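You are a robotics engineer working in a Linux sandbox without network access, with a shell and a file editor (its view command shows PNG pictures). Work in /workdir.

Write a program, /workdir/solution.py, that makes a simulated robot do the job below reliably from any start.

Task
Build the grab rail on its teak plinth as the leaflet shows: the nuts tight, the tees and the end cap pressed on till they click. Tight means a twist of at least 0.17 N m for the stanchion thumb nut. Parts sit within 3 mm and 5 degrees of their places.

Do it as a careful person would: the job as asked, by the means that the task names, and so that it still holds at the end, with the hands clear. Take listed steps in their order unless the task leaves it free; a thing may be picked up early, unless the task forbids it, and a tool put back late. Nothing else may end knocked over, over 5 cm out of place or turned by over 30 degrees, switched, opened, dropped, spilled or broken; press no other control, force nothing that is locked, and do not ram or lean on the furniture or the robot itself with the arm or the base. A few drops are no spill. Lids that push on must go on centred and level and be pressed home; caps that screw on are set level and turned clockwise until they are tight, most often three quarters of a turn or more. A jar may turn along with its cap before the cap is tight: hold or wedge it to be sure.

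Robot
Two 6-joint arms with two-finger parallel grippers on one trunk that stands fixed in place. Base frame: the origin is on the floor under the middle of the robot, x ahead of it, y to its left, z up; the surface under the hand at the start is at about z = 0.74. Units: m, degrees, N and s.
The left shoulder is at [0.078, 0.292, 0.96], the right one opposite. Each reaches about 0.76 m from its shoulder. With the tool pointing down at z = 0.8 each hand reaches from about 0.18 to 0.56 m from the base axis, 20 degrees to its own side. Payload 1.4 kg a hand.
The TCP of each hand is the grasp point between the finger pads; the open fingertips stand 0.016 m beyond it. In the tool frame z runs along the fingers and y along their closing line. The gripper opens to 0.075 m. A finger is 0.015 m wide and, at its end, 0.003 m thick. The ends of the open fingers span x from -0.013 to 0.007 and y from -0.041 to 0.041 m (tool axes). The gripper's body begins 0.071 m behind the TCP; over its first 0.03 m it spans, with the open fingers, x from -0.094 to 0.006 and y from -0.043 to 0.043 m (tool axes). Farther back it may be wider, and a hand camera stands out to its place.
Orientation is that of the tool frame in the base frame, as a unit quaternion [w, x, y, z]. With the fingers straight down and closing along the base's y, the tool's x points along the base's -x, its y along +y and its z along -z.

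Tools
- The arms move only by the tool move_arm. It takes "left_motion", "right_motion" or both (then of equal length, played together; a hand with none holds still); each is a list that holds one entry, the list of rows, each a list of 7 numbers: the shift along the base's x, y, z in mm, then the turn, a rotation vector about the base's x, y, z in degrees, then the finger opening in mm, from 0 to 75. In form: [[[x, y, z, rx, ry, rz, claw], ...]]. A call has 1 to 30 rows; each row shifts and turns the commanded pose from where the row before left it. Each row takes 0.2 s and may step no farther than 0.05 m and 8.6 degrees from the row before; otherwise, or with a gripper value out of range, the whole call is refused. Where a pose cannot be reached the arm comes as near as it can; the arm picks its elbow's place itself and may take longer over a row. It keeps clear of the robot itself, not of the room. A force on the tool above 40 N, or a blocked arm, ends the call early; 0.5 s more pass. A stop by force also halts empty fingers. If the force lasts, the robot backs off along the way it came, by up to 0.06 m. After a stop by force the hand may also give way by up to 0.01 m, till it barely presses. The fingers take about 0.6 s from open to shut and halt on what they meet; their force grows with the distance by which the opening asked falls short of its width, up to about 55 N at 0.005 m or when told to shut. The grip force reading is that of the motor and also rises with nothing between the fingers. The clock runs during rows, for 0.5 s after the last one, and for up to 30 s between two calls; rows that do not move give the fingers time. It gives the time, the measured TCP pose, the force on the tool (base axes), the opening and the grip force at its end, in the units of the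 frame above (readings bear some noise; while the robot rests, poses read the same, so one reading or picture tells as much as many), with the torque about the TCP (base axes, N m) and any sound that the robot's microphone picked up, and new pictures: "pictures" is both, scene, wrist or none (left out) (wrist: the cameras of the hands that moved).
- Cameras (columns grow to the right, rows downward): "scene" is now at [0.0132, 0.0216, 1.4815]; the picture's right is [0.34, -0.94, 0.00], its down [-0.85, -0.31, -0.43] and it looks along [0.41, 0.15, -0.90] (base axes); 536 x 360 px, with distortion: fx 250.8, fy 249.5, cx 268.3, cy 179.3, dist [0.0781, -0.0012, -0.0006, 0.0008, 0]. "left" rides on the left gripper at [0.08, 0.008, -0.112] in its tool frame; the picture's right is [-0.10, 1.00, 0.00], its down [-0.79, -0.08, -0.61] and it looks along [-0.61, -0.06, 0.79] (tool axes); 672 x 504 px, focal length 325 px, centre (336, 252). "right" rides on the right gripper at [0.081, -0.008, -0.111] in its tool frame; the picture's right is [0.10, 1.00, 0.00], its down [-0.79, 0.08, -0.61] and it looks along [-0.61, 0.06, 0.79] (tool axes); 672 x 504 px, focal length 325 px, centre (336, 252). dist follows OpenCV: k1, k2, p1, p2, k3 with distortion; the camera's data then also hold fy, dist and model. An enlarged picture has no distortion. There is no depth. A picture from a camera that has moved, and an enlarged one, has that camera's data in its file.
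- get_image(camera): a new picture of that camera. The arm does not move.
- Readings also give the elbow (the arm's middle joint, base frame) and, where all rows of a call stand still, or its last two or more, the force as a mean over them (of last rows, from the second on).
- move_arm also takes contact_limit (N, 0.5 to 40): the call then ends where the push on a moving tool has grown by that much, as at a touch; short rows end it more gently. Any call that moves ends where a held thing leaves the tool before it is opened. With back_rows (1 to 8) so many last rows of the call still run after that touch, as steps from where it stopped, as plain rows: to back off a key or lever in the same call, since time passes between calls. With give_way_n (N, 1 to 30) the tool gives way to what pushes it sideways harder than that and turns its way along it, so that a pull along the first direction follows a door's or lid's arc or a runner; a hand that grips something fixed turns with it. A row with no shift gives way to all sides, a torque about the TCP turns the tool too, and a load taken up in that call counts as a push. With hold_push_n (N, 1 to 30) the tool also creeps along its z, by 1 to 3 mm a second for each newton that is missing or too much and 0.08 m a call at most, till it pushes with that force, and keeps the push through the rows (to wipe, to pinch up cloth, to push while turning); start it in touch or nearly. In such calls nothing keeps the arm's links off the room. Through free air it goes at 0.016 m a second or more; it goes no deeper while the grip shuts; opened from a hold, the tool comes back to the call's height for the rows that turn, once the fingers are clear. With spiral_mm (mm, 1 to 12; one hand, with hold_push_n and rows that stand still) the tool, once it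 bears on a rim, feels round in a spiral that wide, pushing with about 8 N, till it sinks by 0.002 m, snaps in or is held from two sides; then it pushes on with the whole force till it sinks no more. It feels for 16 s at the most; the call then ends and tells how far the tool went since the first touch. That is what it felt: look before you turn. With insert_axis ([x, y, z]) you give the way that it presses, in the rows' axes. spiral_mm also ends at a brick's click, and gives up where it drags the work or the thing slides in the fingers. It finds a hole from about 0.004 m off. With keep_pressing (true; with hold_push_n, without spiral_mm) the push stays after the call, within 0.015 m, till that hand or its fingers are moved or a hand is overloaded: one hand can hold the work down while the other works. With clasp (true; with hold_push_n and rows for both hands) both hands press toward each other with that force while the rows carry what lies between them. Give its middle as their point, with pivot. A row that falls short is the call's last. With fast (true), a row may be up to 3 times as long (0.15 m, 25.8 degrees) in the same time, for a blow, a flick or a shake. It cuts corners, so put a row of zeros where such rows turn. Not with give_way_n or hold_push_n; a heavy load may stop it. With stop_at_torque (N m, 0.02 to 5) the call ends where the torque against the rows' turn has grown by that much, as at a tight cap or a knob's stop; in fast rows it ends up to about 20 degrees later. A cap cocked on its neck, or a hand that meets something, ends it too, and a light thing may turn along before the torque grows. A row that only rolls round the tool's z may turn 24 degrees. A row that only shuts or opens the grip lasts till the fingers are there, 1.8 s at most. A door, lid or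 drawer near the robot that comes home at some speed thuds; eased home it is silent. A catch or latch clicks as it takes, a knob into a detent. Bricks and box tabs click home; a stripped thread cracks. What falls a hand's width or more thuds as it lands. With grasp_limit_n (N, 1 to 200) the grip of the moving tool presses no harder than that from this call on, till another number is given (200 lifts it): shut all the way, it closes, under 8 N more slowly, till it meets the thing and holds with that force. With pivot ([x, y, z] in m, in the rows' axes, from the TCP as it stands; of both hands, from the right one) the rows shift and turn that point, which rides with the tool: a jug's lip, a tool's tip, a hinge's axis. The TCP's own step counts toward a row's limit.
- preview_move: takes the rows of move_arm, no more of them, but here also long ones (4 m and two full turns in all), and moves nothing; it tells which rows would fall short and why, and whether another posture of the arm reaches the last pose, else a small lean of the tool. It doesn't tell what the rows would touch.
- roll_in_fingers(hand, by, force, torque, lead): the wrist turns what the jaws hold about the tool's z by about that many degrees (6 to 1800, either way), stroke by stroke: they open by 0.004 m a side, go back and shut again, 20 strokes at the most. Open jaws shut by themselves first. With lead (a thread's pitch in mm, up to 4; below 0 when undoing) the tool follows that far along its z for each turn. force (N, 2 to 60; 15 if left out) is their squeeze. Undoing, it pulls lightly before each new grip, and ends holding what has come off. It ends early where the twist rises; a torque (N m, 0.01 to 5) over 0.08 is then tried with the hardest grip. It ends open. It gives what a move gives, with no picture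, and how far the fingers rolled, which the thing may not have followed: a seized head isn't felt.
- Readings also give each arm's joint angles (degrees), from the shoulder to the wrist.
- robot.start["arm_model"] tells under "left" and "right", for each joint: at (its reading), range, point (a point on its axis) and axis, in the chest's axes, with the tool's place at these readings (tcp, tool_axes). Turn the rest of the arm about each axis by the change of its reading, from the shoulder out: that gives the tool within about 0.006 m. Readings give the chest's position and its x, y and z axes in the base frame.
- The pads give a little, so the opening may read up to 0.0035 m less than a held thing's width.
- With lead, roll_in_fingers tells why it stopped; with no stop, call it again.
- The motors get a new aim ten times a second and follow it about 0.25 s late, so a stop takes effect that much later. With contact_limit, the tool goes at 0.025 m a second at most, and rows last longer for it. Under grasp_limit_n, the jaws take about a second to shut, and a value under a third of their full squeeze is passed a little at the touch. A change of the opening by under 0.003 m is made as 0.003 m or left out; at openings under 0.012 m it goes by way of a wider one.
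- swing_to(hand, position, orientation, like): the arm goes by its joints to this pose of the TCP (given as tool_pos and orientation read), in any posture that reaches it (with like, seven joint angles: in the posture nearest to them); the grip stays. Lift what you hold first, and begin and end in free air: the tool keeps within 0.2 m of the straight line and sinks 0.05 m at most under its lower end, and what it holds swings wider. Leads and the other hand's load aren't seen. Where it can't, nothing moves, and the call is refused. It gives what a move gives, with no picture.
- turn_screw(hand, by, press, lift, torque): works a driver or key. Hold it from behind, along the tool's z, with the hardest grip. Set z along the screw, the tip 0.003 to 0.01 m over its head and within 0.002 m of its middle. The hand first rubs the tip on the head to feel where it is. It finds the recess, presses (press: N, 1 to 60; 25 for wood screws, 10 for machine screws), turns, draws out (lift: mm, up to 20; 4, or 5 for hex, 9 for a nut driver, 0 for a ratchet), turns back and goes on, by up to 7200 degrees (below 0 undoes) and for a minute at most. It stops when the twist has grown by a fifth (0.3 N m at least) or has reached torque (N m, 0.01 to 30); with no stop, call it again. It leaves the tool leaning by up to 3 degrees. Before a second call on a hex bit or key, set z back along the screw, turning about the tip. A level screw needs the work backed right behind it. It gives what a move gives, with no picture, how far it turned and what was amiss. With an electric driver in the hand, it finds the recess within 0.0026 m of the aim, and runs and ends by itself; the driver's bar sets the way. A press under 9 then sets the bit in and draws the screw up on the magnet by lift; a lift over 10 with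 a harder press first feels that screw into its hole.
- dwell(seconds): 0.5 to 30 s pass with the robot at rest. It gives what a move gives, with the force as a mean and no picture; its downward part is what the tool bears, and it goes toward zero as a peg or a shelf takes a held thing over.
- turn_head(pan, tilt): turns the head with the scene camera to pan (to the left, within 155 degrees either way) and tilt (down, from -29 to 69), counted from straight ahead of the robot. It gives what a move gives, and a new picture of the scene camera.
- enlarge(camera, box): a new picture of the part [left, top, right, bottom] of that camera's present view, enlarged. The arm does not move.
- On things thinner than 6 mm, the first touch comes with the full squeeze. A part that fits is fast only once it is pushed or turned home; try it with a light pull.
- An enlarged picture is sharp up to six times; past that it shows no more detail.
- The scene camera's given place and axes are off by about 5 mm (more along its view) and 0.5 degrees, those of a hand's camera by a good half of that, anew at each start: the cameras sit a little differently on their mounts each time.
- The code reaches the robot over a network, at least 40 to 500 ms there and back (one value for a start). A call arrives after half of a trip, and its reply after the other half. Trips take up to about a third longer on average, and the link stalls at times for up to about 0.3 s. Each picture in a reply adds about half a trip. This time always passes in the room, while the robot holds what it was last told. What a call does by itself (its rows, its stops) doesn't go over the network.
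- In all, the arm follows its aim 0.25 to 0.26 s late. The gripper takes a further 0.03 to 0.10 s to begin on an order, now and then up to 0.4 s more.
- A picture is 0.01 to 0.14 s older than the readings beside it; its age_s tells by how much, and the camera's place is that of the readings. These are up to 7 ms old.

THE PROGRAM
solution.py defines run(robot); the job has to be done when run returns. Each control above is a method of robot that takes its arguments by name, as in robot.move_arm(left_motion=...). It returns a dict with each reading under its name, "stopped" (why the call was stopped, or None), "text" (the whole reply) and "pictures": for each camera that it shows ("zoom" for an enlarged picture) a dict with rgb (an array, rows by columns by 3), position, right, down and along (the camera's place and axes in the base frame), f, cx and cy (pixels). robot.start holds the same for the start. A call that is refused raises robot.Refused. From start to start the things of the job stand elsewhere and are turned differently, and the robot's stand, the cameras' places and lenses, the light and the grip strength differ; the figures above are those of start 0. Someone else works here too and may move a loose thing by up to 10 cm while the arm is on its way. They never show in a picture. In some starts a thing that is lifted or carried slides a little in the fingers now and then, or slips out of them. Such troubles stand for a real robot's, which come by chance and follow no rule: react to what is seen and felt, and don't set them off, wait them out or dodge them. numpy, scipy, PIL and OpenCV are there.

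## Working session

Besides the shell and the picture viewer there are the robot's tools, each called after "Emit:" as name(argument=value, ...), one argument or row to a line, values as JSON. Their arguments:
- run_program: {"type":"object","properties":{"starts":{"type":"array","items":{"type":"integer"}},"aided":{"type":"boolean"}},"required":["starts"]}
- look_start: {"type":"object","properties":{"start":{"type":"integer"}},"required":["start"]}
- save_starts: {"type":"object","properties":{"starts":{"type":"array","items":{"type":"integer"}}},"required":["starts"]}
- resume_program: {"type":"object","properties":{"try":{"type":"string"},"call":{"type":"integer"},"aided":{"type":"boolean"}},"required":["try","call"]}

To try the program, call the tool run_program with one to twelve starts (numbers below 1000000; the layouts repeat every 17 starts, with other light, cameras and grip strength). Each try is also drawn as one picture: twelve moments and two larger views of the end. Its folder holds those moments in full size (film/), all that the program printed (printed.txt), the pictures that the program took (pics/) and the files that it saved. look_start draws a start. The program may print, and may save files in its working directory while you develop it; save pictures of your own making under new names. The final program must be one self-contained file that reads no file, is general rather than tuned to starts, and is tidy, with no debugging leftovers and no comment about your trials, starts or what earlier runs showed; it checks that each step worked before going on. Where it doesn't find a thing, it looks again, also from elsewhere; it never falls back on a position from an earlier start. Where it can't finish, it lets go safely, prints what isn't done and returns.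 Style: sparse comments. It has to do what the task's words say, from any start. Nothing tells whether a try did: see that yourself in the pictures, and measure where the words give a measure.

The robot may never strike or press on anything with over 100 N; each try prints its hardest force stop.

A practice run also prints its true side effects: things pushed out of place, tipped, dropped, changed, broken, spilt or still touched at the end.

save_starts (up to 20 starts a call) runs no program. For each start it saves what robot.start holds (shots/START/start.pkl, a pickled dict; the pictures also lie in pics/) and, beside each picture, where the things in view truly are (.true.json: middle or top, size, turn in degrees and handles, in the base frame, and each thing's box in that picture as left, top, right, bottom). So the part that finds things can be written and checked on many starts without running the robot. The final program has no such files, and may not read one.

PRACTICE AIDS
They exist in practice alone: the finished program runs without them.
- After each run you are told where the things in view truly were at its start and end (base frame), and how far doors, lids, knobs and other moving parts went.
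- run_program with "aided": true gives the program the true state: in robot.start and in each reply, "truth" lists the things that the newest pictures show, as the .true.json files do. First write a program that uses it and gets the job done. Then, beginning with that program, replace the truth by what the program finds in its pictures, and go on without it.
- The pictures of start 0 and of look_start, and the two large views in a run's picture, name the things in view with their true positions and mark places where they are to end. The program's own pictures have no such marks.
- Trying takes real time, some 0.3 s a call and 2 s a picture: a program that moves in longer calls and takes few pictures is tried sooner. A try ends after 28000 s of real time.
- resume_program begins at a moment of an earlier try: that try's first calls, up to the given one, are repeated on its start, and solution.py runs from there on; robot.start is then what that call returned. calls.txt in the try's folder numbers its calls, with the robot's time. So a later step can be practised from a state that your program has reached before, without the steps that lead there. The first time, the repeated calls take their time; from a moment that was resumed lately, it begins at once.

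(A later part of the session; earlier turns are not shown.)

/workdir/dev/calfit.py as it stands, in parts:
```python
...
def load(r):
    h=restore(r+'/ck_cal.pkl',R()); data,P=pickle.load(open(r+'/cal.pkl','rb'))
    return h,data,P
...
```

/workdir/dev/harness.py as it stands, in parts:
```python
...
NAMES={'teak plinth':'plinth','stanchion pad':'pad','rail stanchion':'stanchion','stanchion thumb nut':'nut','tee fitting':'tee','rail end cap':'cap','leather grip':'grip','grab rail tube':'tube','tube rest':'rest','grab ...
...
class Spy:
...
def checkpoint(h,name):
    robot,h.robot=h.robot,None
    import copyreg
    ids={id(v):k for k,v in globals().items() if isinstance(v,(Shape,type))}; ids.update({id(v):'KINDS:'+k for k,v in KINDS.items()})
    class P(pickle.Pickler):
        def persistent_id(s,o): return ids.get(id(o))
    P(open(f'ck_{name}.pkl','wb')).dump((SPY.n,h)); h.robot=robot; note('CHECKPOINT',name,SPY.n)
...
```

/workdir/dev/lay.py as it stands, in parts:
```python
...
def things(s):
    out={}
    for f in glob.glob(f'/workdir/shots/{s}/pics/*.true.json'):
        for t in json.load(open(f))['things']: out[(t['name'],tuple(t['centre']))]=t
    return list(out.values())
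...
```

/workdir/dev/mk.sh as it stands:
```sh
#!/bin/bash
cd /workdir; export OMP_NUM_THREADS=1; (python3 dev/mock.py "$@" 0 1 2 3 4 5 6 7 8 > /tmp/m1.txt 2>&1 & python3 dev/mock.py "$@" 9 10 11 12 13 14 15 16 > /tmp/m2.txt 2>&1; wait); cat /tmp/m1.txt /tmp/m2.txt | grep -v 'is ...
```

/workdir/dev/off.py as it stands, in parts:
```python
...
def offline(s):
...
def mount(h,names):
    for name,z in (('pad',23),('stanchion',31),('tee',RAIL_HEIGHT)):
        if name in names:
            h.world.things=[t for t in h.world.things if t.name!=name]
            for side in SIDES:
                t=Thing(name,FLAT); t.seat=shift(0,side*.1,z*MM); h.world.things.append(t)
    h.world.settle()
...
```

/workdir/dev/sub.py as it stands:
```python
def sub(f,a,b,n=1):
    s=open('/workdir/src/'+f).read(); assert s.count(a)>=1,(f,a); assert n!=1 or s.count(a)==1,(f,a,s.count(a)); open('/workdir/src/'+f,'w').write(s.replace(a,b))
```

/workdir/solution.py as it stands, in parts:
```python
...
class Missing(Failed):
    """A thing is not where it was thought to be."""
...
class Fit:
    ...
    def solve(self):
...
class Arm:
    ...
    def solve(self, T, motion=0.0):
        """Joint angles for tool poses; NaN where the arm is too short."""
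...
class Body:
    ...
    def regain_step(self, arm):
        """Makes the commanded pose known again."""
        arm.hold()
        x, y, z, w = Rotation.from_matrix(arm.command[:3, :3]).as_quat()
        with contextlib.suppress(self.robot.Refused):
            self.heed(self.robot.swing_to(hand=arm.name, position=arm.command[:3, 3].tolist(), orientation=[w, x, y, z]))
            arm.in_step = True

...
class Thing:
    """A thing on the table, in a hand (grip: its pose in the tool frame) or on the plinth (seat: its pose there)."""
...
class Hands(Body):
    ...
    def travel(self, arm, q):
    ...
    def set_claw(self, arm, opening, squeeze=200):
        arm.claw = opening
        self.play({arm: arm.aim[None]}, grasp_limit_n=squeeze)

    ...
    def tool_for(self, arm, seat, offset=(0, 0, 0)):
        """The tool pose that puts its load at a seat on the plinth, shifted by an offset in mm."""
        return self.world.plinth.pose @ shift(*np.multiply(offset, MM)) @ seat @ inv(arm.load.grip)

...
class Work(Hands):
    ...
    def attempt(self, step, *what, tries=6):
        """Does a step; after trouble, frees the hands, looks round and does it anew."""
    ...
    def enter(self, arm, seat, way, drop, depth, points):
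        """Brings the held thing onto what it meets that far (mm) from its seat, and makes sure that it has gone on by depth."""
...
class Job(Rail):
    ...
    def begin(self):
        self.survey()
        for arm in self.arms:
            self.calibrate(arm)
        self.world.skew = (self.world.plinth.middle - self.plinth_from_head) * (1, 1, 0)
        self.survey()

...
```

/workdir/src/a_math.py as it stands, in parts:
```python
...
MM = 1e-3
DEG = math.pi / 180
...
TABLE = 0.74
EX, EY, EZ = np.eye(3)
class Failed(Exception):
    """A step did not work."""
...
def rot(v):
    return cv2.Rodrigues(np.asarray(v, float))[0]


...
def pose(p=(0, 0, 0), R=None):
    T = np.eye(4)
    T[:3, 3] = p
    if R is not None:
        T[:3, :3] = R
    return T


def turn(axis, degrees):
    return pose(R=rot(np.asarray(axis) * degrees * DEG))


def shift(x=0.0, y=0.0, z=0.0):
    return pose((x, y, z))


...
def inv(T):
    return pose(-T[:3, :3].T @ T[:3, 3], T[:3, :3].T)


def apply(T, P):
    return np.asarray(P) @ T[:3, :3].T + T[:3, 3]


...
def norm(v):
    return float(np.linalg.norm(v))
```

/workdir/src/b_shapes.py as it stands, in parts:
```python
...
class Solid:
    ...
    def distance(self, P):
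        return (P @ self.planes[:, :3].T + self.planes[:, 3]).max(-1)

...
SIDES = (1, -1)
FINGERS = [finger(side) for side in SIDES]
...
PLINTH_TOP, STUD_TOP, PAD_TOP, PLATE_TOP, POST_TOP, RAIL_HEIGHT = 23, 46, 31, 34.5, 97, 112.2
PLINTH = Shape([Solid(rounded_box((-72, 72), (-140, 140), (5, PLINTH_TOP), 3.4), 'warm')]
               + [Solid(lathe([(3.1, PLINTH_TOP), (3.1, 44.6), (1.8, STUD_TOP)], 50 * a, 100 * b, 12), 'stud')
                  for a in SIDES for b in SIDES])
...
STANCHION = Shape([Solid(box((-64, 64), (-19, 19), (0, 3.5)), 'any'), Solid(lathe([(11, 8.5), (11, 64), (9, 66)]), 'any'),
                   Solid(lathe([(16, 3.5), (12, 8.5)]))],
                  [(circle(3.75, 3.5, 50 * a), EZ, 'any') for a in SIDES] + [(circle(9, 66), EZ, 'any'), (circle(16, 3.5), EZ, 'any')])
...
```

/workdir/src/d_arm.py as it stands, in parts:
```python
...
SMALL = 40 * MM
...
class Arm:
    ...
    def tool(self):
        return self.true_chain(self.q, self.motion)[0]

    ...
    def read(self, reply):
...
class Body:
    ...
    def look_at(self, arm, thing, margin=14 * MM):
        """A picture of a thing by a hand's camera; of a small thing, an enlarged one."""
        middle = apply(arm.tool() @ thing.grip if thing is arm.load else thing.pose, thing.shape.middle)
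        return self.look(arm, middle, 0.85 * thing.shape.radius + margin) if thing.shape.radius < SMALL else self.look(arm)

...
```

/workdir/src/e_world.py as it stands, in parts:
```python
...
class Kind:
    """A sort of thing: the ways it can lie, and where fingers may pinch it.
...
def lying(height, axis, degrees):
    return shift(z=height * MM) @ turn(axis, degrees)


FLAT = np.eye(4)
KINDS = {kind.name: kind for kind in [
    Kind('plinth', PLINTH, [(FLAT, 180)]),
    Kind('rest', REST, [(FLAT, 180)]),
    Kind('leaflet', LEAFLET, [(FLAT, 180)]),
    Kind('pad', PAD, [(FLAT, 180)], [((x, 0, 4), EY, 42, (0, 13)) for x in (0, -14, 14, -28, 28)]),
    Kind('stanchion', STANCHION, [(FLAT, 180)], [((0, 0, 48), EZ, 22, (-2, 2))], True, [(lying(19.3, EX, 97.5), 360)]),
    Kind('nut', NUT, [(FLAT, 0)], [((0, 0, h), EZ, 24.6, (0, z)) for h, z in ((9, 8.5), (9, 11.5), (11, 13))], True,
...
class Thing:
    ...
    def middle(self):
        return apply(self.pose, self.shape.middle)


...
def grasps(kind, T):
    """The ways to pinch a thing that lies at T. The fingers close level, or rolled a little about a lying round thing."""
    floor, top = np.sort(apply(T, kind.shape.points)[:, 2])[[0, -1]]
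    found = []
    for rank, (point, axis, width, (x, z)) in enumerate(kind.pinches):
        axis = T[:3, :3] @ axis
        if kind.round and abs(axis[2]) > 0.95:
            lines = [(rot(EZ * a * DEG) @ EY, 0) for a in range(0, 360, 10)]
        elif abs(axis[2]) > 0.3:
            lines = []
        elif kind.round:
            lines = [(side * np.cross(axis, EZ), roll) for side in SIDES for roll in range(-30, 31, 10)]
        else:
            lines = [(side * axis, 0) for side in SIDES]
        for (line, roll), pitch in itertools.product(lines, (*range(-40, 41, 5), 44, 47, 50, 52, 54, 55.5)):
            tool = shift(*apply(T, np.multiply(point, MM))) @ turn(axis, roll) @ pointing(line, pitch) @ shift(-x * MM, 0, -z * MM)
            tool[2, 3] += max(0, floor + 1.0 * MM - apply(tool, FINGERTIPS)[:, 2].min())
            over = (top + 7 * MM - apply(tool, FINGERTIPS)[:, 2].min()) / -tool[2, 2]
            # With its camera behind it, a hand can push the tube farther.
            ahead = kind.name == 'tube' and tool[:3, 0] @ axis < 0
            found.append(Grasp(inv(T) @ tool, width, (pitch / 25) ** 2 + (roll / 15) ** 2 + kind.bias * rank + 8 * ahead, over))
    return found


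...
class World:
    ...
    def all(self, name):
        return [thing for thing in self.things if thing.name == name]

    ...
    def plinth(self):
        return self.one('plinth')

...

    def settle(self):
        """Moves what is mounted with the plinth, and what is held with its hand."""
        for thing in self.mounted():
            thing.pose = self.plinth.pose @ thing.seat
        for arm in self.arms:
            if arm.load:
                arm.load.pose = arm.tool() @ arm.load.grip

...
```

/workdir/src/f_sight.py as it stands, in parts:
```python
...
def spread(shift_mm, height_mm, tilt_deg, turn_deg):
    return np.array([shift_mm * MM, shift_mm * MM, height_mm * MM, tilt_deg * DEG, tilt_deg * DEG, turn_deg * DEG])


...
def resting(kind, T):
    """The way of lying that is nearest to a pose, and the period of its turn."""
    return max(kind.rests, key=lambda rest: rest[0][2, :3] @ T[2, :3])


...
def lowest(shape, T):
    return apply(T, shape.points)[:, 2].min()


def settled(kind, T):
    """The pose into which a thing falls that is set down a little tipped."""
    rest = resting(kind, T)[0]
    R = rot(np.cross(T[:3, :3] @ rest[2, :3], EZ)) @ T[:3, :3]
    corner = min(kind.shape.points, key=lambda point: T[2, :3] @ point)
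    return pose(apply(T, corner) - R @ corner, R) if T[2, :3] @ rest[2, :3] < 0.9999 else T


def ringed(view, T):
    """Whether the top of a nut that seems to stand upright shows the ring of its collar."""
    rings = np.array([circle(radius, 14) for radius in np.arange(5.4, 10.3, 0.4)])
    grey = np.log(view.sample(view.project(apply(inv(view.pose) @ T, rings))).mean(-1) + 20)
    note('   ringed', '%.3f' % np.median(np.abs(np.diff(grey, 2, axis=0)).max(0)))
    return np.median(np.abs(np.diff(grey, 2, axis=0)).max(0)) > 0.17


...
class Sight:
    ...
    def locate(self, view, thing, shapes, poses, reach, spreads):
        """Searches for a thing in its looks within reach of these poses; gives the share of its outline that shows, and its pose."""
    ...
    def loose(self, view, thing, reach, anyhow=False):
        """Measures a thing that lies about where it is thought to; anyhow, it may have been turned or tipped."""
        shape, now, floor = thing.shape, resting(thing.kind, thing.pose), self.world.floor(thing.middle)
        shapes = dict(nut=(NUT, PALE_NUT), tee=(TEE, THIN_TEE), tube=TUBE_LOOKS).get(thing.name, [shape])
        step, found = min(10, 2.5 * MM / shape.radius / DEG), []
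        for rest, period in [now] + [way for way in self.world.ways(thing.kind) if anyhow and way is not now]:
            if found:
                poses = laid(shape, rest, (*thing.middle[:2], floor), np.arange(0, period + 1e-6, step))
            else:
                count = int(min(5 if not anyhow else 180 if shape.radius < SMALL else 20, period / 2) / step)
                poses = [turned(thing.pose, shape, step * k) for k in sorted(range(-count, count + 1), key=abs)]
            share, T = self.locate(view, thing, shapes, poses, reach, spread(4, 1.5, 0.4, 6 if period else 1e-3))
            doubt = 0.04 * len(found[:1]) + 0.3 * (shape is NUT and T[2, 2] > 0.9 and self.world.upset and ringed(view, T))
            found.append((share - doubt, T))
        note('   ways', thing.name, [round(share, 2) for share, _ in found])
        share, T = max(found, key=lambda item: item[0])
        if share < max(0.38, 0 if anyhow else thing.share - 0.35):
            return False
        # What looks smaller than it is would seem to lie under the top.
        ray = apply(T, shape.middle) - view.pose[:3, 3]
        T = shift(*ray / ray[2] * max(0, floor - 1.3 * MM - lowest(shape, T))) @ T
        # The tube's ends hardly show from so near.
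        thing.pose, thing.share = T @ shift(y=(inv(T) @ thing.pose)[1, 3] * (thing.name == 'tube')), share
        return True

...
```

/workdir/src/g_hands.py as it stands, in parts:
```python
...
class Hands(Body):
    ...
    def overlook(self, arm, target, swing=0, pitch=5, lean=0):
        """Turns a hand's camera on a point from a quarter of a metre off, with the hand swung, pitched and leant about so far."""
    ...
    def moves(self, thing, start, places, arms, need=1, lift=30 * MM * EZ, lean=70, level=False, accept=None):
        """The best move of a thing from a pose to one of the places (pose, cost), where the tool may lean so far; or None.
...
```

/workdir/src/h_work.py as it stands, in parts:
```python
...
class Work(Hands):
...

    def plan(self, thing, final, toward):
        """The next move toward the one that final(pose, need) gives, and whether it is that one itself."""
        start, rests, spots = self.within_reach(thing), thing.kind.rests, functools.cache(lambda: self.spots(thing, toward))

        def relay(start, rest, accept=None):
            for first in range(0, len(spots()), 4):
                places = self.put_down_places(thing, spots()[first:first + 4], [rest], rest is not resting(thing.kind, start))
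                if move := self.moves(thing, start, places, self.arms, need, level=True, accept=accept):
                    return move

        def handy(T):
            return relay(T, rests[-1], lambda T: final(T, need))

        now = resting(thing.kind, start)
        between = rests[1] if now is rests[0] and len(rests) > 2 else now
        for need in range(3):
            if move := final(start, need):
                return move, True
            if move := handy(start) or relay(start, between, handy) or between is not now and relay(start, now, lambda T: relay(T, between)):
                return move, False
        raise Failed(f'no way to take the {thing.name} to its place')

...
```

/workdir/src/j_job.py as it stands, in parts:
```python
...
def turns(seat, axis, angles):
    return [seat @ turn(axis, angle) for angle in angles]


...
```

```bash
cd /workdir; cat src/k_rail.py
```

```text
# The tube's place is given by the y (mm) of its head's shoulder on the plinth.
TUBE_LENGTH, TUBE_HOME, CAP_HOME, CAP_DEPTH = 260, 120, -123, 17
TUBE_AT_TEE, TUBE_IN_GRIP, TUBE_BEARS_GRIP, TUBE_AT_LAST_TEE, TUBE_THROUGH = (y + TUBE_LENGTH for y in (120, 60, -45, -80, -100))
GRIP_ENDS = box((0,), (-76, 76), (0,))
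GRIP_SEARCH = [(0, 0), (0, 3.5), (0, -3.5), (3.5, 2), (-3.5, 2), (3.5, -2), (-3.5, -2), (0, 7), (0, -7)]


def on_rail(y):
    return shift(0, y * MM, RAIL_HEIGHT * MM)


class Rail(Stanchions):
    def tube_place(self):
        self.world.settle()
        return (inv(self.world.plinth.pose) @ self.world.one('tube').pose)[1, 3] / MM

    def in_line(self, arm, y):
        """The seat, in line with the tees and at that place, that is nearest to how a hand holds the tube or the grip."""
        R = (inv(self.world.plinth.pose) @ arm.tool() @ arm.load.grip)[:3, :3]
        return on_rail(y) @ pose(R=rot(np.cross(R[:, 1], EY) * np.sign(R[1, 1])) @ R)

    def tube_tool(self, y):
        """The pose of the left tool that holds the tube in the tees at that place."""
        return moved(self.tool_for(self.left, self.in_line(self.left, y)), self.left.drift)

    def face_tee(self, slant):
        """Turns the right hand's camera on the left tee, looking about so many degrees from above."""
        world, eye, views = self.world, self.right, []
        for swing, pitch, y, distance in itertools.product(range(0, 81, 20), range(-30, 41, 10), (130, 90), (0.19, 0.23, 0.27)):
            R = turn(EZ, swing) @ pointing(EY, pitch)
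            sight = R[:3, :3] @ eye.mount[:3, :3] @ (0, -0.35, 0.94)
            cost = abs(math.degrees(math.atan2(sight[0], -sight[2])) - slant) / 10 + 3 * abs(sight[1]) + 15 * distance + (130 - y) / 50
            views.append((cost, (world.plinth.pose @ on_rail(y))[:3, 3], pose(R=world.plinth.pose[:3, :3]) @ R, 0.37, distance))
        eye.claw, obstacles = 75, world.obstacles(eye)
        ahead = world.arm_shapes(self.left, self.left.solve(self.tube_tool(TUBE_AT_TEE + 10)), self.left.width)
        if not (self.take_view(eye, views, obstacles + ahead) or self.take_view(eye, views, obstacles)):
            raise Failed('no place from which to watch the tube')

    def watch_tube(self, arm):
        self.check_load(arm)
        view = self.look(self.right)
        if not self.sight.plinth(self.right, view, learn=False):
            raise Missing('the plinth is not where it was')
        close = self.look(self.right, (self.world.plinth.pose @ on_rail(140))[:3, 3], 58 * MM)
        close.pose = view.pose
        if not self.sight.watched(arm, close):
            raise Missing('the tube is not in the fingers as it should be')

    def start_tube(self):
        """Puts the tube's tip into the left tee, while the right hand watches."""
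        arm, seat = self.bring('tube', turns(on_rail(TUBE_AT_TEE), EY, range(-40, 41, 10)), EY, 28, (35, 42), [self.left])
        arm.drift = np.zeros(6)
        for _ in range(4):
            for slant in (55, 0, 55):
                self.face_tee(slant)
                self.watch_tube(arm)
            self.line_up(arm, seat, EY, 14, box((0,), (-TUBE_LENGTH, 40 - TUBE_LENGTH), (0,)), self.watch_tube)
            self.park(self.right)
            self.shove(TUBE_AT_TEE + 2)
            if self.shove(TUBE_AT_TEE - 13) > TUBE_AT_TEE - 7:
                self.wiggle(arm, self.tube_tool(TUBE_AT_TEE - 4), EY, 5 * MM)
            if self.shove(TUBE_AT_TEE - 18) < TUBE_AT_TEE - 9:
                return self.shove(TUBE_AT_TEE - 28)
            self.glide(arm, self.tube_tool(TUBE_AT_TEE + 22), 5)
        raise Failed('the tube does not go into the left tee')

    def shove(self, y):
        """Pushes the tube on toward that place; gives the place that it got to."""
        self.advance(self.left, self.tube_tool(y))
        note('shove', '%.0f %.1f' % (y, self.tube_place()), gap(self.tube_tool(y), self.left.tool()) / UNITS, self.left.force, self.right.force)
        return self.tube_place()

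    def bring_grip(self, take=True):
        seats = [seat for end in turns(on_rail(0), EZ, (0, 180)) for seat in turns(end, EY, range(-40, 41, 10))]
        return self.bring('grip', seats, EZ, 55, (33, 50), [self.right], take)

    def hold_grip(self):
        """Holds the leather grip between the tees."""
        arm, seat = self.bring_grip()
        self.measure(arm)
        self.line_up(arm, seat, EZ, 37, GRIP_ENDS, within=1.5 * MM)
        self.advance(arm, self.tool_for(arm, seat, (0, 0, 6)))
        self.measure(arm)
        self.steady_grip(0, 0)

    def grip_error(self, offset=(0, 0, 0)):
        """How far (mm) the ends of the grip in the right hand are off the line of the tees, shifted by an offset."""
        arm, before = self.right, self.right.load.grip
        self.measure(arm)
        # The tees hide its ends, so it does not show how far along it lies.
        arm.load.grip = arm.load.grip @ shift(y=(inv(arm.load.grip) @ before)[1, 3])
        self.world.settle()
        error = (apply(inv(self.world.plinth.pose) @ arm.load.pose, GRIP_ENDS) - apply(self.in_line(arm, 0), GRIP_ENDS)) / MM - offset
        note('grip', offset, error.ravel(), arm.force)
        return np.abs(error[:, ::2]).max()

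    def steady_grip(self, x, z):
        """Holds the grip so many mm off the line of the tees, with the joints eased so that they do not creep on."""
        arm, seat = self.right, self.in_line(self.right, 0)
        for attempt in range(5):
            self.run_up(arm, self.tool_for(arm, seat, (x, 0, z)), -EZ, True)
            self.play({arm: arm.q[None]})
            if self.grip_error((x, 0, z)) < 1 + attempt ** 2 / 5:
                return
        raise Failed('the grip does not go between the tees')

    def enter_grip(self):
        """Pushes the tube's tip into the grip; where it meets the rim, the grip is held a little elsewhere."""
        for x, z in GRIP_SEARCH[1:] + GRIP_SEARCH[:1]:
            if self.feed(TUBE_IN_GRIP, tries=1):
                if self.grip_error() < 11:
                    return
                self.shove(TUBE_AT_TEE - 28)
            else:
                self.shove(self.tube_place() + 10)
            self.steady_grip(x, z)
        raise Failed('the tube does not go into the grip')

    def stroke_end(self, tool, width, start):
        """How far the tube can be pushed from a place by a tool that has that pose in the tube's frame."""
        arm, world, tube = self.left, self.world, self.world.all('tube')
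        places = np.r_[np.arange(start, TUBE_HOME, -8), TUBE_HOME]
        q = arm.solve(np.array([world.plinth.pose @ on_rail(y) @ tool for y in places]))
        good = arm.room(q) > 3
        for rows, alone in ((places > TUBE_THROUGH - 10, False), (places <= TUBE_THROUGH - 10, True)):
            if (rows & good).any():
                good[rows & good] = world.clearance(arm, q[rows & good], width, world.obstacles(arm, tube, alone), most=8 * MM) > 2.5 * MM
        return places[max(0, np.argmin(np.r_[good, False]) - 1)]

    def retake_tube(self):
        """Pinches the tube, which lies in the tees, where it can be pushed farthest; by its head if that gets it home."""
        arm, world, tube = self.left, self.world, self.world.one('tube')
        place, obstacles, options = self.tube_place(), world.obstacles(arm, [tube]), []
        for (y, width), side, pitch, roll in itertools.product(((9, 29), (12, 29), (-22, 22), (-45, 22), (-70, 22)), SIDES,
                                                               range(-45, 46, 15), range(-30, 31, 15)):
            tool = shift(y=y * MM) @ turn(EY, roll) @ turn(EZ, side * 90) @ pointing(EY, pitch) @ shift(MM, 0, (-3 if y < 10 else -8) * MM)
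            options.append(Grasp(tool, width, abs(pitch) / 30 + abs(roll) / 20 + (9 - y) / 5 * (y < 9) + (y > 9)))
        best, farthest = None, place - 15 if place > TUBE_HOME + 15 else math.inf
        for grasp in sorted(options, key=lambda grasp: grasp.cost):
            T = tube.pose @ grasp.tool
            q = arm.solve(np.array([world.plinth.pose @ on_rail(place) @ grasp.tool, T, drawn_back(T, 45 * MM)]))
            if arm.room(q).min() > 4 and world.clearance(arm, q, grasp.opening, obstacles, most=8 * MM).min() > 3 * MM:
                end = self.stroke_end(grasp.tool, grasp.width, place)
                if end < farthest - 10 or end == TUBE_HOME:
                    best, farthest = grasp, end
                if end == TUBE_HOME:
                    break
        if not best:
            raise Failed('no way to push the tube on')
        note('retake', best.tool[:3, 3] / MM, best.tool[:3, 2], best.tool[:3, 0], farthest)
        arm.claw = best.opening
        self.travel(arm, arm.solve(drawn_back(tube.pose @ best.tool, 45 * MM)))
        self.sight.plinth(arm, self.look(arm))
        if not self.sight.in_tees(self.look(arm, tube.pose[:3, 3], 50 * MM), tube):
            raise Missing('the tube is not where it was')
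        T = tube.pose @ best.tool
        self.run_up(arm, drawn_back(T, 25 * MM), T[:3, 2])
        self.run_up(arm, drawn_back(T, 25 * MM), T[:3, 2], again=True)
        self.advance(arm, T)
        self.close_on(arm, tube, best)
        arm.lag, arm.drift, arm.busy = np.zeros(6), np.zeros(6), True
        self.balance_tube()
        if place > TUBE_AT_LAST_TEE:
            self.shove(self.shove(self.tube_place()))
        return farthest

    def leave_tube(self):
        """Lets go of the tube. While most of it is outside, it tips in the left tee; once home, it is pushed to the last."""
        tube, place = self.left.load, self.tube_place()
        self.shove(place if place > TUBE_HOME + 4 else TUBE_HOME - 9)
        self.release(self.left, 14)
        self.regain_step(self.left)
        self.left.busy = False
        tube.seat = on_rail(100) @ turn(EX, -np.interp(place, (235, 275, 320), (0, 1.5, 4.5))) @ shift(y=(place - 100) * MM)
        self.withdraw(self.left)

    def balance_tube(self):
        """Has the left hand bear so much that the tube does not tip in the left tee."""
        arm, place = self.left, self.tube_place()
        moment = arm.load.kind.weight * (place - 212) - 45 * (self.right.load is None)
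        arm.weight = moment / (place + inv(arm.load.grip)[1, 3] / MM - 100) if place > TUBE_AT_LAST_TEE - 10 else 0.0
        arm.weight_at = np.zeros(3)

    def give_way(self, y):
        """Moves the line of the push to where the tees have drawn the hand, for a tube that is held askew jams."""
        arm, aim, way = self.left, self.tube_tool(y), self.world.plinth.pose[:3, 1]
        J = arm.jacobian(arm.q, aim[:3, 3])
        error, bend = gap(aim, arm.tool()), J @ (J[:3].T @ way / STIFFNESS)
        error -= bend * (error[:3] @ way) / (bend[:3] @ way)
        most = np.array([6, 0, 6, 2, 0, 2]) * UNITS
        arm.drift = np.clip(arm.drift + 0.7 * error, -most, most)

    def free_grip(self):
        if self.right.load:
            self.right.busy = False
            self.let_go(self.right, on_rail(0))
            self.park(self.right)

    def feed(self, goal, tries=7):
        """Pushes the tube on in short steps, waggling it where it snags; False if it does not get there."""
        snags, aim = [], self.tube_place()
        while (place := self.tube_place()) > goal + 3:
            hard = aim < place - 9
            aim = max(aim - 11, place - 18, goal - max(0, place - aim))
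            self.balance_tube()
            reached = self.shove(aim)
            if reached < TUBE_IN_GRIP + 4 and abs(reached - TUBE_AT_LAST_TEE) > 9:
                self.give_way(aim)
            if hard and reached > place - 2:
                snags, aim = [snag for snag in snags if snag < place + 12] + [place], place - 4
                if len(snags) == tries:
                    return False
                if place < TUBE_BEARS_GRIP:
                    # A hard push may leave the commanded pose elsewhere than the rows have led it.
                    self.regain_step(self.left)
                self.shove(place + 2)
                if place < TUBE_BEARS_GRIP:
                    self.free_grip()
                    self.balance_tube()
                if self.right.load and len(snags) % 2:
                    self.wiggle(self.right, self.tool_for(self.right, self.in_line(self.right, 0)), EY, 3 * MM)
                else:
                    tee = self.world.plinth.pose @ on_rail(100)
                    self.wiggle(self.left, self.tube_tool(place), tee[:3, 1], (2.5 + 0.6 * len(snags)) * DEG, tee[:3, 3], 2.5 + len(snags) / 2)
        return True

    def thread_tube(self):
        """Pushes the tube through the left tee, the grip and the right tee, till its head is home."""
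        left, right = self.arms
        if self.world.one('tube').seat is None:
            self.bring_grip(take=False)
            self.start_tube()
            left.busy = True
            try:
                self.attempt(self.hold_grip, tries=3)
                self.enter_grip()
            except Exception:
                left.busy = False
                if self.holds(left):
                    self.regain_step(left)
                    self.glide(left, self.tube_tool(TUBE_AT_TEE + 5), 5)
                raise
            right.busy = True
        while True:
            if left.load:
                tool = inv(self.world.plinth.pose @ on_rail(self.tube_place())) @ self.tube_tool(self.tube_place())
                end = self.stroke_end(tool, left.width, self.tube_place())
            else:
                end = self.retake_tube()
            through = self.feed(max(end, TUBE_THROUGH))
            if through and end <= TUBE_THROUGH:
                self.free_grip()
                through = self.feed(max(end, TUBE_HOME + 8))
            if not through:
                raise Failed('the tube does not go through')
            if end == TUBE_HOME:
                return self.seat_tube()
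            self.leave_tube()

    def seat_tube(self):
        """Pushes on till the head stops at the left tee, and takes that for its place."""
        for y in (TUBE_HOME - 4, TUBE_HOME - 14):
            self.shove(y)
        error = self.tube_place() - TUBE_HOME
        if abs(error) > 8:
            raise Failed('the tube does not go home')
        self.left.load.grip = self.left.load.grip @ shift(y=-error * MM)
        self.regain_step(self.left)
        self.shove(TUBE_HOME - 4)

    def back_tube(self):
        """Has the left hand hold the tube's head against the left tee."""
        if not self.left.load:
            self.park(self.right)
            self.retake_tube()
            self.seat_tube()

    def set_cap(self):
        """Presses the cap on while the left hand backs the tube's head."""
        arm, seat = self.right, on_rail(CAP_HOME) @ turn(EX, 90)
        bring = functools.partial(self.bring, 'cap', turns(seat, EZ, range(0, 360, 10)), -EY, CAP_DEPTH + 20, (62, 62), [arm])
        if self.is_home('cap', seat):
            return
        cap = self.adopt('cap', seat, (0, 4, 8, 12), -EY)
        if not cap and not self.left.load:
            bring(take=False)
        self.back_tube()
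        if cap:
            self.pinch_seated(cap, [arm], EY)
        else:
            seat = bring()[1]
            self.enter(arm, seat, -EY, CAP_DEPTH, 6, np.zeros((1, 3)))
        force = 48 if cap else 42
        self.press_home(arm, seat, -EY, force, [(self.left, (self.tube_tool(TUBE_HOME), -(force + 2) * self.world.plinth.pose[:3, 1]))])

    def inspect(self):
        """A close view of the rail from the head, placed by the plinth."""
        self.park(self.right)
        region = apply(self.world.plinth.pose, box((-80, 80), (-160, 160), (0, 130)))
        view = scene_views(self.robot, 5, [region])[1][0]
        if not self.sight.plinth(None, view, learn=False):
            raise Missing('the plinth is not where it was')
        return view

    def centre_grip(self):
        """Slides the grip along the tube to the middle between the tees."""
        arm = self.right
        self.back_tube()
        self.seat_tube()
        for tries in range(6):
            offset = self.sight.grip_offset(self.inspect())
            if offset is None:
                raise Missing('the grip is not to be seen between the tees')
            if abs(offset) < 0.7 + 0.15 * tries:
                return
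            self.pinch_seated(self.world.one('grip'), [arm], -np.sign(offset) * EY)
            way = -np.sign(offset) * self.world.plinth.pose[:3, 1]
            goal = shift(*(abs(offset) * MM * way)) @ arm.tool()
            try:
                for _ in range(4):
                    self.advance(arm, goal, 1)
                    note('nudge', gap(arm.tool(), goal)[:3] / MM, arm.force)
                    if gap(arm.tool(), goal)[:3] @ way < 0.4 * MM:
                        break
            finally:
                self.let_go(arm, on_rail(0))
        raise Failed('the grip does not stay in the middle')

    def finish(self):
        """Centres the grip, takes both hands away and looks at the result."""
        self.centre_grip()
        self.leave_tube()
        self.park(self.left)
        view, tube = self.inspect(), self.world.one('tube')
        tube.seat = on_rail(TUBE_HOME)
        offset, cap = self.sight.grip_offset(view), self.sight.seated(view, self.world.one('cap'), box((0,), (0, 3, -3), (0,)) / MM)
        note('RESULT', offset, cap is not None and cap[:3, 3] / MM)
        if offset is None or abs(offset) > 1.4:
            raise Failed('the grip has slid off the middle')
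        if cap is None or not -4.5 < cap[1, 3] / MM - CAP_HOME < 2:
            raise Failed('the tube and its cap are not home')

    def recover(self):
        left = self.left
        if left.busy and not self.holds(left):
            self.world.one('tube').seat = on_rail(self.tube_place()) if self.tube_place() < TUBE_IN_GRIP + 8 else None
            left.busy = False
        if left.busy and self.tube_place() < TUBE_IN_GRIP + 8:
            if not left.in_step:
                self.regain_step(left)
            self.leave_tube()
        super().recover()
```

```bash
cd /workdir; sed -n 130,270p src/d_arm.py; cat dev/mock.py; cat dev/sub.py
```

```text
    def follow(self, q):
        """Keeps track of the side of its play on which each joint lies."""
        self.motion = np.clip(self.motion + (q - self.q) / np.maximum(self.calibration[6:12], 0.05 * DEG), -1, 1)
        self.q = q

    def middle(self):
        """The angles that give the present pose with each joint in the middle of its play."""
        return self.q + self.bend(self.q, self.motion, self.calibration) - self.bend(self.q, 0.0, self.calibration)

    def lead(self, path):
        """Aims that make the joints follow a path, in spite of friction and play."""
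        side, last, sides = np.zeros(6), self.middle(), []
        for q in path:
            side = np.where(np.abs(q - last) > 0.04 * DEG, np.sign(q - last), side)
            last = np.where(np.abs(q - last) > 0.04 * DEG, q, last)
            sides.append(side)
        sides = np.array(sides)
        return np.where(sides == 0, self.q + np.clip(self.aim - self.q, -DEAD_BAND, DEAD_BAND), self.aims(path, sides))

    def aims(self, q, sides):
        aims = q + self.bend(q, 0.0, self.calibration) - self.bend(q, sides, self.calibration) + sides * DEAD_BAND
        if self.load:
            T, axes, points = self.chain(q)
            lever = (T @ np.r_[self.weight_at, 1])[..., None, :3] - points
            aims += self.weight * np.cross(axes, lever)[..., 2] / STIFFNESS
        return aims

    def steps(self, waypoints, length, angle):
        """Joint waypoints cut into steps of at most this many mm and degrees."""
        path = []
        for a, b in zip(waypoints[:-1], waypoints[1:]):
            T = self.chain(np.linspace(a, b, 9))[0]
            moves = np.array([gap(A, B) for A, B in zip(T[:-1], T[1:])])
            count = max(8 * np.linalg.norm(moves[:, :3], axis=1).max() / (length * MM),
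                        8 * np.linalg.norm(moves[:, 3:], axis=1).max() / (angle * DEG), np.abs(b - a).max() / (1.6 * angle * DEG))
            path += list(np.linspace(a, b, math.ceil(count + 1e-6) + 1)[1:])


class Body:
    """The calls to the robot, with both arms' readings and commanded poses kept up to date."""

    def __init__(self, robot):
        self.robot = robot
        self.arms = self.left, self.right = Arm('left', robot.start), Arm('right', robot.start)
        self.heard = ''
        self.heed(robot.start)

    def other(self, arm):
        return self.right if arm is self.left else self.left

    def heed(self, reply):
        for arm in self.arms:
            arm.read(reply)
        self.heard += ' '.join(line for line in reply['text'].splitlines() if line.startswith(('sound', 'heard')))
        return reply

    def rows(self, arm, aims):
        """Rows in whole tenths of a mm, as the robot takes them, and the commanded pose that they end at."""
        command, rows = arm.command, []
        for T, opening in zip(arm.chain(aims[:, :6])[0], aims[:, 6]):
            step = gap(command, T) / UNITS
            rows.append([*step[:3].round(1), *step[3:].round(2), opening])
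            command = moved(command, rows[-1][:6] * UNITS)
        return np.array(rows), command

    def fit_rows(self, aims, stride):
        """Gives the arms' rows an opening, makes them equal in number, and splits those that are too long."""
        count = max(map(len, aims.values()))
        aims = {arm: np.vstack([rows] + [rows[-1]] * (count - len(rows))) for arm, rows in aims.items()}
        aims = {arm: rows if rows.shape[1] > 6 else np.c_[rows, [arm.claw] * count] for arm, rows in aims.items()}
        rows = np.array([self.rows(arm, rows)[0] for arm, rows in aims.items()]) / stride
        size = np.maximum(np.linalg.norm(rows[..., :3], axis=-1) / 48, np.linalg.norm(rows[..., 3:6], axis=-1) / 8.3).max(0)
        at = np.concatenate([k + np.linspace(0, 1, int(n) + 2)[1:] for k, n in enumerate(size)])
        return {arm: np.array([np.interp(at, np.arange(count + 1), column) for column in np.vstack([[*arm.aim, rows[0, 6]], rows]).T]).T
                for arm, rows in aims.items()}, len(at)

    def play(self, aims, **options):
        """Sends each arm's rows of aims (six angles, perhaps an opening); raises Stopped if the robot ends the call early."""
        aims, count = self.fit_rows(aims, 3 if options.get('fast') else 1)
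        for first in range(0, count, 30):
            part = {arm: rows[first:first + 30] for arm, rows in aims.items()}
            sent = {arm: self.rows(arm, rows) for arm, rows in part.items()}
            reply = self.robot.move_arm(**{arm.name + '_motion': [rows.tolist()] for arm, (rows, _) in sent.items()}, **options)
            for arm, rows in part.items():
                arm.claw = rows[-1, 6]
                if not reply['stopped']:
                    for aim in rows[:-1, :6] if np.abs(rows[:, :6] - arm.q).max() > 3 * DEG else []:
                        arm.follow(aim)
                    arm.aim, arm.command = rows[-1, :6], sent[arm][1]
            self.heed(reply)
            if reply['stopped']:
                self.stop(reply['stopped'])
            for arm, rows in part.items():
                if f'{arm.name} hand out of reach' in reply['text']:
                    self.regain_step(arm)
                    if np.abs(arm.q - rows[-1, :6]).max() > 8 * DEG:
                        raise Stopped(f'the {arm.name} arm did not get there')

    def stop(self, why):
        """A stop changes the commanded poses of both arms."""
        for arm in self.arms:
            arm.hold()
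        raise Stopped(why)

    def regain_step(self, arm):
        """Makes the commanded pose known again."""
        arm.hold()
        x, y, z, w = Rotation.from_matrix(arm.command[:3, :3]).as_quat()
        with contextlib.suppress(self.robot.Refused):
            self.heed(self.robot.swing_to(hand=arm.name, position=arm.command[:3, 3].tolist(), orientation=[w, x, y, z]))
            arm.in_step = True

    def follow(self, arm, waypoints, length=42, angle=7, rest=0):
        path = arm.steps([arm.middle(), *waypoints], length, angle)
        aims = arm.lead(path)
        self.play({arm: np.vstack([aims] + [aims[-1]] * rest)})

    def look_at(self, arm, thing, margin=14 * MM):
        """A picture of a thing by a hand's camera; of a small thing, an enlarged one."""
        middle = apply(arm.tool() @ thing.grip if thing is arm.load else thing.pose, thing.shape.middle)
        return self.look(arm, middle, 0.85 * thing.shape.radius + margin) if thing.shape.radius < SMALL else self.look(arm)

    def look(self, arm, point=None, radius=0.0):
        """A picture of a hand's camera, or an enlarged one of all within a radius of a point."""
        if arm.q[2] < EASY * DEG and self.heed(self.robot.dwell(seconds=1.5))['stopped']:
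            self.stop('the stretched arm was overloaded')
        if point is None:
            view = View(self.robot.get_image(camera=arm.name)['pictures'][arm.name])
        else:
            size, point = arm.lens.size, apply(inv(arm.camera()), point)
            half = size * np.clip(arm.lens.f * radius / point[2] / size[1], 1 / 8, 1 / 2)
            centre = np.clip(arm.lens.project(point), half, size - half)
            view = View(self.robot.enlarge(camera=arm.name, box=[*map(int, centre - half), *map(int, centre + half)])['pictures']['zoom'])
        T = view.pose @ inv(arm.mount)
        now = arm.chain(arm.q)[0]
        J = arm.jacobian(arm.q, now[:3, 3])
        arm.follow(arm.q + np.linalg.solve(J.T @ J + 1e-4 * np.eye(6), J.T @ gap(now, T)))
        view.pose = arm.camera()
        return view
# offline planning test of the whole job: python3 dev/mock.py [-v] [-r seed] layouts...
exec(open('/workdir/dev/off.py').read())
import traceback
VERB='-v' in sys.argv
DEAD_BAND=DEAD_BAND*1e-3; KINDS['tube'].weight=0
LOG=[]
def note(*a):
    if a[0] in('retake','window'): LOG.append(a[0]+' '+' '.join(str(np.round(x,1)) if isinstance(x,np.ndarray) else str(x) for x in a[1:]))
def note_trouble(h,step,e):
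    tb=traceback.extract_tb(e.__traceback__)
    print('   TROUBLE',step.__name__,type(e).__name__,e,'@','>'.join(f.name for f in tb[1:]),tb[-1].lineno,flush=True); globals()['TB']=e.__traceback__
def checkpoint(h,k): pass
def nut_truth(n): pass
class Eyes(Sight):
    def plinth(s,arm,view,reach=0,learn=True): s.world.settle(); s.calibrator.views[arm]=s.calibrator.views.get(arm,0)+1; return True
    def loose(s,*a,**k): return True
    def fingers(s,*a): pass
    def seated(s,view,thing,*a): return thing.seat
    def held(s,*a): s.world.settle(); return True
    def watched(s,*a): s.world.settle(); return True
    def in_tees(s,*a): return True
    def grip_offset(s,v): s.n=getattr(s,'n',0)+1; return -2.5 if s.n==1 else 0
def stair_gap(w,arm,q):
    if arm.name!='left': return 99
    tool,points=arm.true_chain(q); S=inv(shift(*w.corner,TABLE))
    skin=np.vstack([apply(T,sh.skin[::4]) for sh,T in hand_parts(arm,40)])
    P=(skin@tool[:,:3,:3].transpose(0,2,1)+tool[:,None,:3,3]).reshape(-1,3); L=link_points(points).reshape(-1,3)
    return min(min(so.distance(apply(S,P)).min(),so.distance(apply(S,L)).min()-.048) for so in STAIR.solids)/MM
class Mock(Job):
    rows_n=0; low=(99,)
    def play(s,aims,**o):
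        for arm,rows in aims.items():
            if arm.room(rows[:,:6]).min()<-1: print('   LIMIT',arm.name,traceback.extract_stack()[-3].name,traceback.extract_stack()[-2].name)
            if s.world.things and s.rows_n>150:
                c=stair_gap(s.world,arm,rows[:,:6])
                s.stair=min(getattr(s,'stair',(99,)),(round(c),'>'.join(f.name for f in traceback.extract_stack()[-6:-1])))
                s.lean=max(getattr(s,'lean',0),round(np.abs(rows[:,4]/DEG-90).max()))
            arm.q=rows[-1,:6].copy(); arm.aim=arm.q.copy(); arm.in_step=True
            if rows.shape[1]>6: arm.claw=rows[-1,6]
            if arm.claw>0: arm.width=arm.claw
            if arm.q[2]<EASY*DEG:
                tag='RELAY LOW '+'>'.join(f.name for f in traceback.extract_stack()[5:-1] if f.name not in('follow','attempt'))[:50]+' '+(arm.load.name if arm.load else '')+' %.0f'%(arm.q[2]/DEG)
                if not LOG or LOG[-1].split()[2].split('>')[:2]!=tag.split()[2].split('>')[:2]: LOG.append(tag)
        s.rows_n+=max(map(len,aims.values()))+3
    def regain_step(s,arm): arm.in_step=True
    def look(s,*a): return type('V',(),dict(pose=FLAT))()
    def set_claw(s,arm,opening,squeeze=200):
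        arm.claw=opening; f=sys._getframe(1).f_locals
        arm.width=opening or (f['best'].width if 'best' in f else f['grasp'].width if 'grasp' in f else 6)
    def survey(s):
        for a in s.arms: s.park(a)
        s.plinth_from_head=s.world.plinth.middle
    def inspect(s): s.park(s.right)
    def press(s,*a):
        for arm,(T,F) in a[0].items(): assert not np.isnan(s.strain(arm,T,F)).any()
        s.heard="snap"
    def pick(s,arm,thing,grasp):
        T=thing.pose@grasp.tool
        LOG.append('pick %s %s lean %.0f q %s'%(thing.name,arm.name,math.degrees(math.acos(min(1,-T[2,2]))),np.round(arm.solve(T)/DEG)))
        super().pick(arm,thing,grasp)
    def put_down(s,arm,place):
        LOG.append('RELAY %s %s'%(arm.load.name,np.round(place[:3,3]/MM))); super().put_down(arm,place)
    def screw(s,nut):
        arm,pitch,first,last=s.stroke_window(nut); note('window',arm.name,pitch,first-last)
        s.park(s.other(arm)); arm.claw=36
        s.travel(arm,arm.solve(shift(z=25*MM)@s.nut_tool(nut,first,pitch))); s.run_up(arm,shift(z=14*MM)@s.nut_tool(nut,first,pitch),-EZ)
        nut.seat=shift(*nut.seat[:2,3],PLATE_TOP*MM); s.advance(arm,s.nut_tool(nut,last,pitch)); s.withdraw(arm); s.rows_n+=600*90/(first-last)
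    def shove(s,y): return super().shove(max(y,TUBE_HOME))
    def leave_tube(s): LOG.append('RELAY let go at %.0f'%s.tube_place()); super().leave_tube()
    def start_tube(s): super().start_tube(); LOG.append('RELAY tube y %.0f x %.1f q6 %.0f room %.0f'%(inv(s.left.load.grip)[1,3]/MM,s.left.load.grip[0,1],s.left.q[5]/DEG,s.left.room(s.left.q)))
    def drag(s,goals):
        w=s.world; super().drag(goals)
        push=apply(goals[0],PLINTH.points)[:,0].max()-apply(w.one('rest').pose,REST.points)[:,0].min()
        for n in('rest','tube','grip'): w.one(n).pose[0,3]+=max(0,push)
    def attempt(s,step,*what,tries=6): return super().attempt(step,*what,tries=1)
    def give_up(s): s.failed=True
def mock(k,seed=0):
    h=offline(k); h.__class__=Mock; h.sight.__class__=Eyes; w=h.world; R=np.random.default_rng(seed*100+k)
    things,w.corner,cl=pickle.load(open(f'/workdir/worlds/{k}.pkl','rb')); w.things=[Thing(*t) for t in things]; w.clutter=[Shape([Solid(c)]) for c in cl]
    for a in h.arms:
        a.calibration[:]=0
        if seed: a.calibration[:6]=R.normal(size=6)*1.6*DEG
    return h
if __name__=='__main__':
    args=[a for a in sys.argv[1:] if a!='-v']; seed=first=0
    while args and args[0][0]=='-':
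        if args[0]=='-r': seed=int(args[1])
        if args[0]=='-f': first=int(args[1])
        args=args[2:]
    for k in map(int,args or range(17)):
        h=mock(k,seed); LOG.clear(); t=time.process_time(); w=h.world
        print('LAYOUT',k,np.round(w.plinth.pose[:2,3]/MM),'corner',np.round(w.corner/MM),{n:len(w.all(n)) for n,l in LOOKS.items() if len(w.all(n))!=l[0]} or '',flush=True)
        h.build(first)
        print('   stair',h.stair,'lean',h.lean,'cpu %.0f s, %.0f s of rows;'%(time.process_time()-t,h.rows_n*.2),'; '.join(l for l in LOG if VERB or l.startswith('RELAY')).replace('; ','\n      ' if VERB else '; '),flush=True)
def sub(f,a,b,n=1):
    s=open('/workdir/src/'+f).read(); assert s.count(a)>=1,(f,a); assert n!=1 or s.count(a)==1,(f,a,s.count(a)); open('/workdir/src/'+f,'w').write(s.replace(a,b))
```

```bash
cd /workdir; cmp solution.py bak/solution_083.py && echo same; diff -rq src bak/src_18 && echo src_same
```

```text
same
src_same
```

```bash
cd /workdir; grep -n "SMALL =" src/*.py; python3 - <<'EOF'
exec(open('/workdir/dev/sub.py').read())
sub('e_world.py',"""    Kind('stanchion', STANCHION, [(FLAT, 180)], [((0, 0, 48), EZ, 22, (-2, 2))], True, [(lying(19.3, EX, 97.5), 360)]),""",
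"""    Kind('stanchion', STANCHION, [(FLAT, 180)], [((0, 0, h), EZ, 22, (-2, 2)) for h in (48, 36, 25)], True, [(lying(19.3, EX, 97.5), 360)], bias=2),""")
sub('e_world.py',"""        if kind.round and abs(axis[2]) > 0.95:
            lines = [(rot(EZ * a * DEG) @ EY, 0) for a in range(0, 360, 10)]
        elif abs(axis[2]) > 0.3:
            lines = []
        elif kind.round:
            lines = [(side * np.cross(axis, EZ), roll) for side in SIDES for roll in range(-30, 31, 10)]
        else:
            lines = [(side * axis, 0) for side in SIDES]
""","""        fallen = kind.name == 'stanchion' and axis[2] < 0.8
        if kind.name == 'stanchion' and rank and not fallen:
            break
        if kind.round and abs(axis[2]) > 0.996:
            lines = [(rot(EZ * a * DEG) @ EY, 0) for a in range(0, 360, 10)]
        elif kind.round:
            lines = [(side * np.cross(axis, EZ), roll) for side in SIDES for roll in range(-30, 31, 10)]
        else:
            lines = [(side * axis, 0) for side in SIDES if abs(axis[2]) < 0.3]
""")
sub('e_world.py',"""            over = (top + 7 * MM""","""            if fallen and STANCHION.solids[0].distance(apply(inv(T) @ tool, FINGERS[0].skin)).min() < 5 * MM:
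                continue
            over = (top + 7 * MM""")
sub('e_world.py',"""    def settle(self):
""","""    def by_plinth(self, thing):
        return PLINTH.solids[0].distance(apply(inv(self.plinth.pose) @ thing.pose, thing.shape.skin)).min() < 6 * MM

    def settle(self):
""")
sub('f_sight.py',"""def ringed(view, T):""","""def propped(thing, floor, step):
    \"\"\"Poses of a thing that lies about as it is thought to, but with one side on a floor and another propped up.\"\"\"
    rest = resting(thing.kind, thing.pose)[0]
    frame, poses = pose(R=(settled(thing.kind, thing.pose) @ inv(rest))[:3, :3]), []
    for yaw, side, tip in itertools.product((0, -2, 2, -4, 4), range(0, 360, 45), (3, 6, 9, 12)):
        T = frame @ turn(EZ, yaw * step) @ turn(rot(EZ * side * DEG) @ EX, tip * step) @ rest
        poses.append(shift(*(thing.middle - apply(T, thing.shape.middle))[:2], floor - lowest(thing.shape, T)) @ T)
    return poses


def ringed(view, T):""")
sub('f_sight.py',"""        note('   ways', thing.name""","""        if anyhow and self.world.upset and shape.radius > SMALL and self.world.by_plinth(thing):
            for height in {TABLE, floor}:
                share, T = self.locate(view, thing, shapes, propped(thing, height, step), reach, spread(4, 4, 4, 6))
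                found.append((share - 0.08, T))
        note('   ways', thing.name""")
sub('f_sight.py',"""        ray = apply(T, shape.middle) - view.pose[:3, 3]
""","""        ray, floor = apply(T, shape.middle) - view.pose[:3, 3], min(map(self.world.floor, apply(T, shape.points)))
""")
sub('h_work.py',"""    def plan(self, thing, final, toward):
""","""    def look_closer(self, thing):
        for arm in sorted(self.arms, key=lambda arm: norm(arm.points[0] - thing.middle)):
            if not arm.busy and not arm.load and self.overlook(arm, thing.middle):
                return self.sight.loose(self.look_at(arm, thing, 28 * MM), thing, 22 * MM, anyhow=True)

    def plan(self, thing, final, toward, looked=False):
""")
sub('h_work.py',"""        raise Failed(f'no way to take the {thing.name} to its place')""","""        if not looked and self.look_closer(thing):
            return self.plan(thing, final, toward, True)
        raise Failed(f'no way to take the {thing.name} to its place')""")
EOF
sed -n 1,75p src/d_arm.py | grep -n "start" 
cat > dev/t_prop.py <<'EOF'
exec(open('/workdir/dev/off.py').read())
import time
def note(*a): print(*a)
np.set_printoptions(precision=1,suppress=True)
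for k,name in ((0,'stanchion'),):
    kind=KINDS[name]
    for T in (shift(z=TABLE), shift(z=TABLE)@kind.rests[0][0]):
        t=time.time(); print(len(grasps(kind,T)),time.time()-t)
h=offline(10); h.__class__=Job; w=h.world; w.upset=True; mount(h,('pad',))
print(w.plinth.pose[:3,3])
st=min(w.all('stanchion'),key=lambda t:t.middle[1])
seat=shift(0,-.1,PAD_TOP*MM)
def final(start,need): return h.moves(st,start,[(w.plinth.pose@s,0) for s in turns(seat,EZ,(0,180))],h.arms,need,EZ*.035,(21,31)[need>0])
for ang in (97.5,78):
    T=turn(EZ,180-10)@turn(EX,ang); T=shift(z=-lowest(STANCHION,T))@T
    st.pose=w.plinth.pose@shift(0,-.188,0)@T
    t=time.time()
    try:
        m,d=h.plan(st,final,st.middle,True); print(ang,st.middle*1e3,m.arm.name,d,m.grasp.tool[:3,3]/MM,m.place[:3,3]/MM,m.place[2,2],time.time()-t,w.by_plinth(st))
    except Failed as e: print(ang,e)
EOF
python3 dev/t_prop.py
```

```text
src/d_arm.py:7:SMALL = 40 * MM
25:    def __init__(self, name, start):
26:        model, chest = start['arm_model'][name], np.array(start['chest position'])
31:        self.lens = View(start['pictures'][name])
39:        self.claw, self.width = 75.0, start[name + '_width'] / MM
828 0.03879857063293457
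481 0.10665297508239746
[0.4 0.1 0.7]
97.5 [397.  -21.9 752.5] left False [ 0.   1.6 27.6] [388.2 -96.2 744. ] 0.9781476007338057 3.2447516918182373 True
78 [396.9 -22.3 762.9] left False [ 0.  -0.1 38.8] [395. -95. 740.] 1.0 1.2679941654205322 True
```

Emit:
save_starts(
  starts=[401],
)

```text
shots/401: start.pkl, pics/000_scene.true.json, pics/000_right.true.json, pics/000_left.true.json
```

```bash
cd /workdir; cat > dev/p_drop.py <<'EOF'
import glob,traceback
for _f in sorted(glob.glob('/workdir/src/*.py'))+['/workdir/dev/harness.py']: exec(compile(open(_f).read(),_f,'exec'))
def run(robot):
    global SPY
    first=pickle.load(open('/workdir/shots/401/start.pkl','rb'))
    SPY=robot=Spy(robot); robot.start={**first,**robot.start,'pictures':first['pictures']}
    h=Job(robot); w=h.world; w.upset=True
    for a in h.arms: h.regain_step(a)
    w.things=[Thing('plinth',FLAT)]
    for name,y,z in (('pad',1,23),('pad',-1,23),('stanchion',1,31)):
        t=Thing(name,FLAT); t.seat=shift(0,y*.1,z*MM); w.things.append(t)
    h.begin(); checkpoint(h,5)
    drops=[(55,-55,10),(0,-45,15)]; enter=h.enter
    def e(arm,seat,*a):
        if not drops: return enter(arm,seat,*a)
        off=drops.pop(0); h.travel(arm,arm.solve(h.tool_for(arm,seat,np.add(off,(0,0,25))))); h.set_claw(arm,50); note('LET FALL',off)
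        raise Missing('let fall')
    h.enter=e
    try: h.attempt(h.lay,'stanchion',-1)
    finally: note('END',[(t['name'],t['centre'],t['yaw']) for t in robot.truth if t['name'] in NAMES])
EOF
cp dev/p_drop.py solution.py; (W=330 dev/mk.sh > /tmp/mk_out.txt 2>&1 &)
```

```text
(no output)
```

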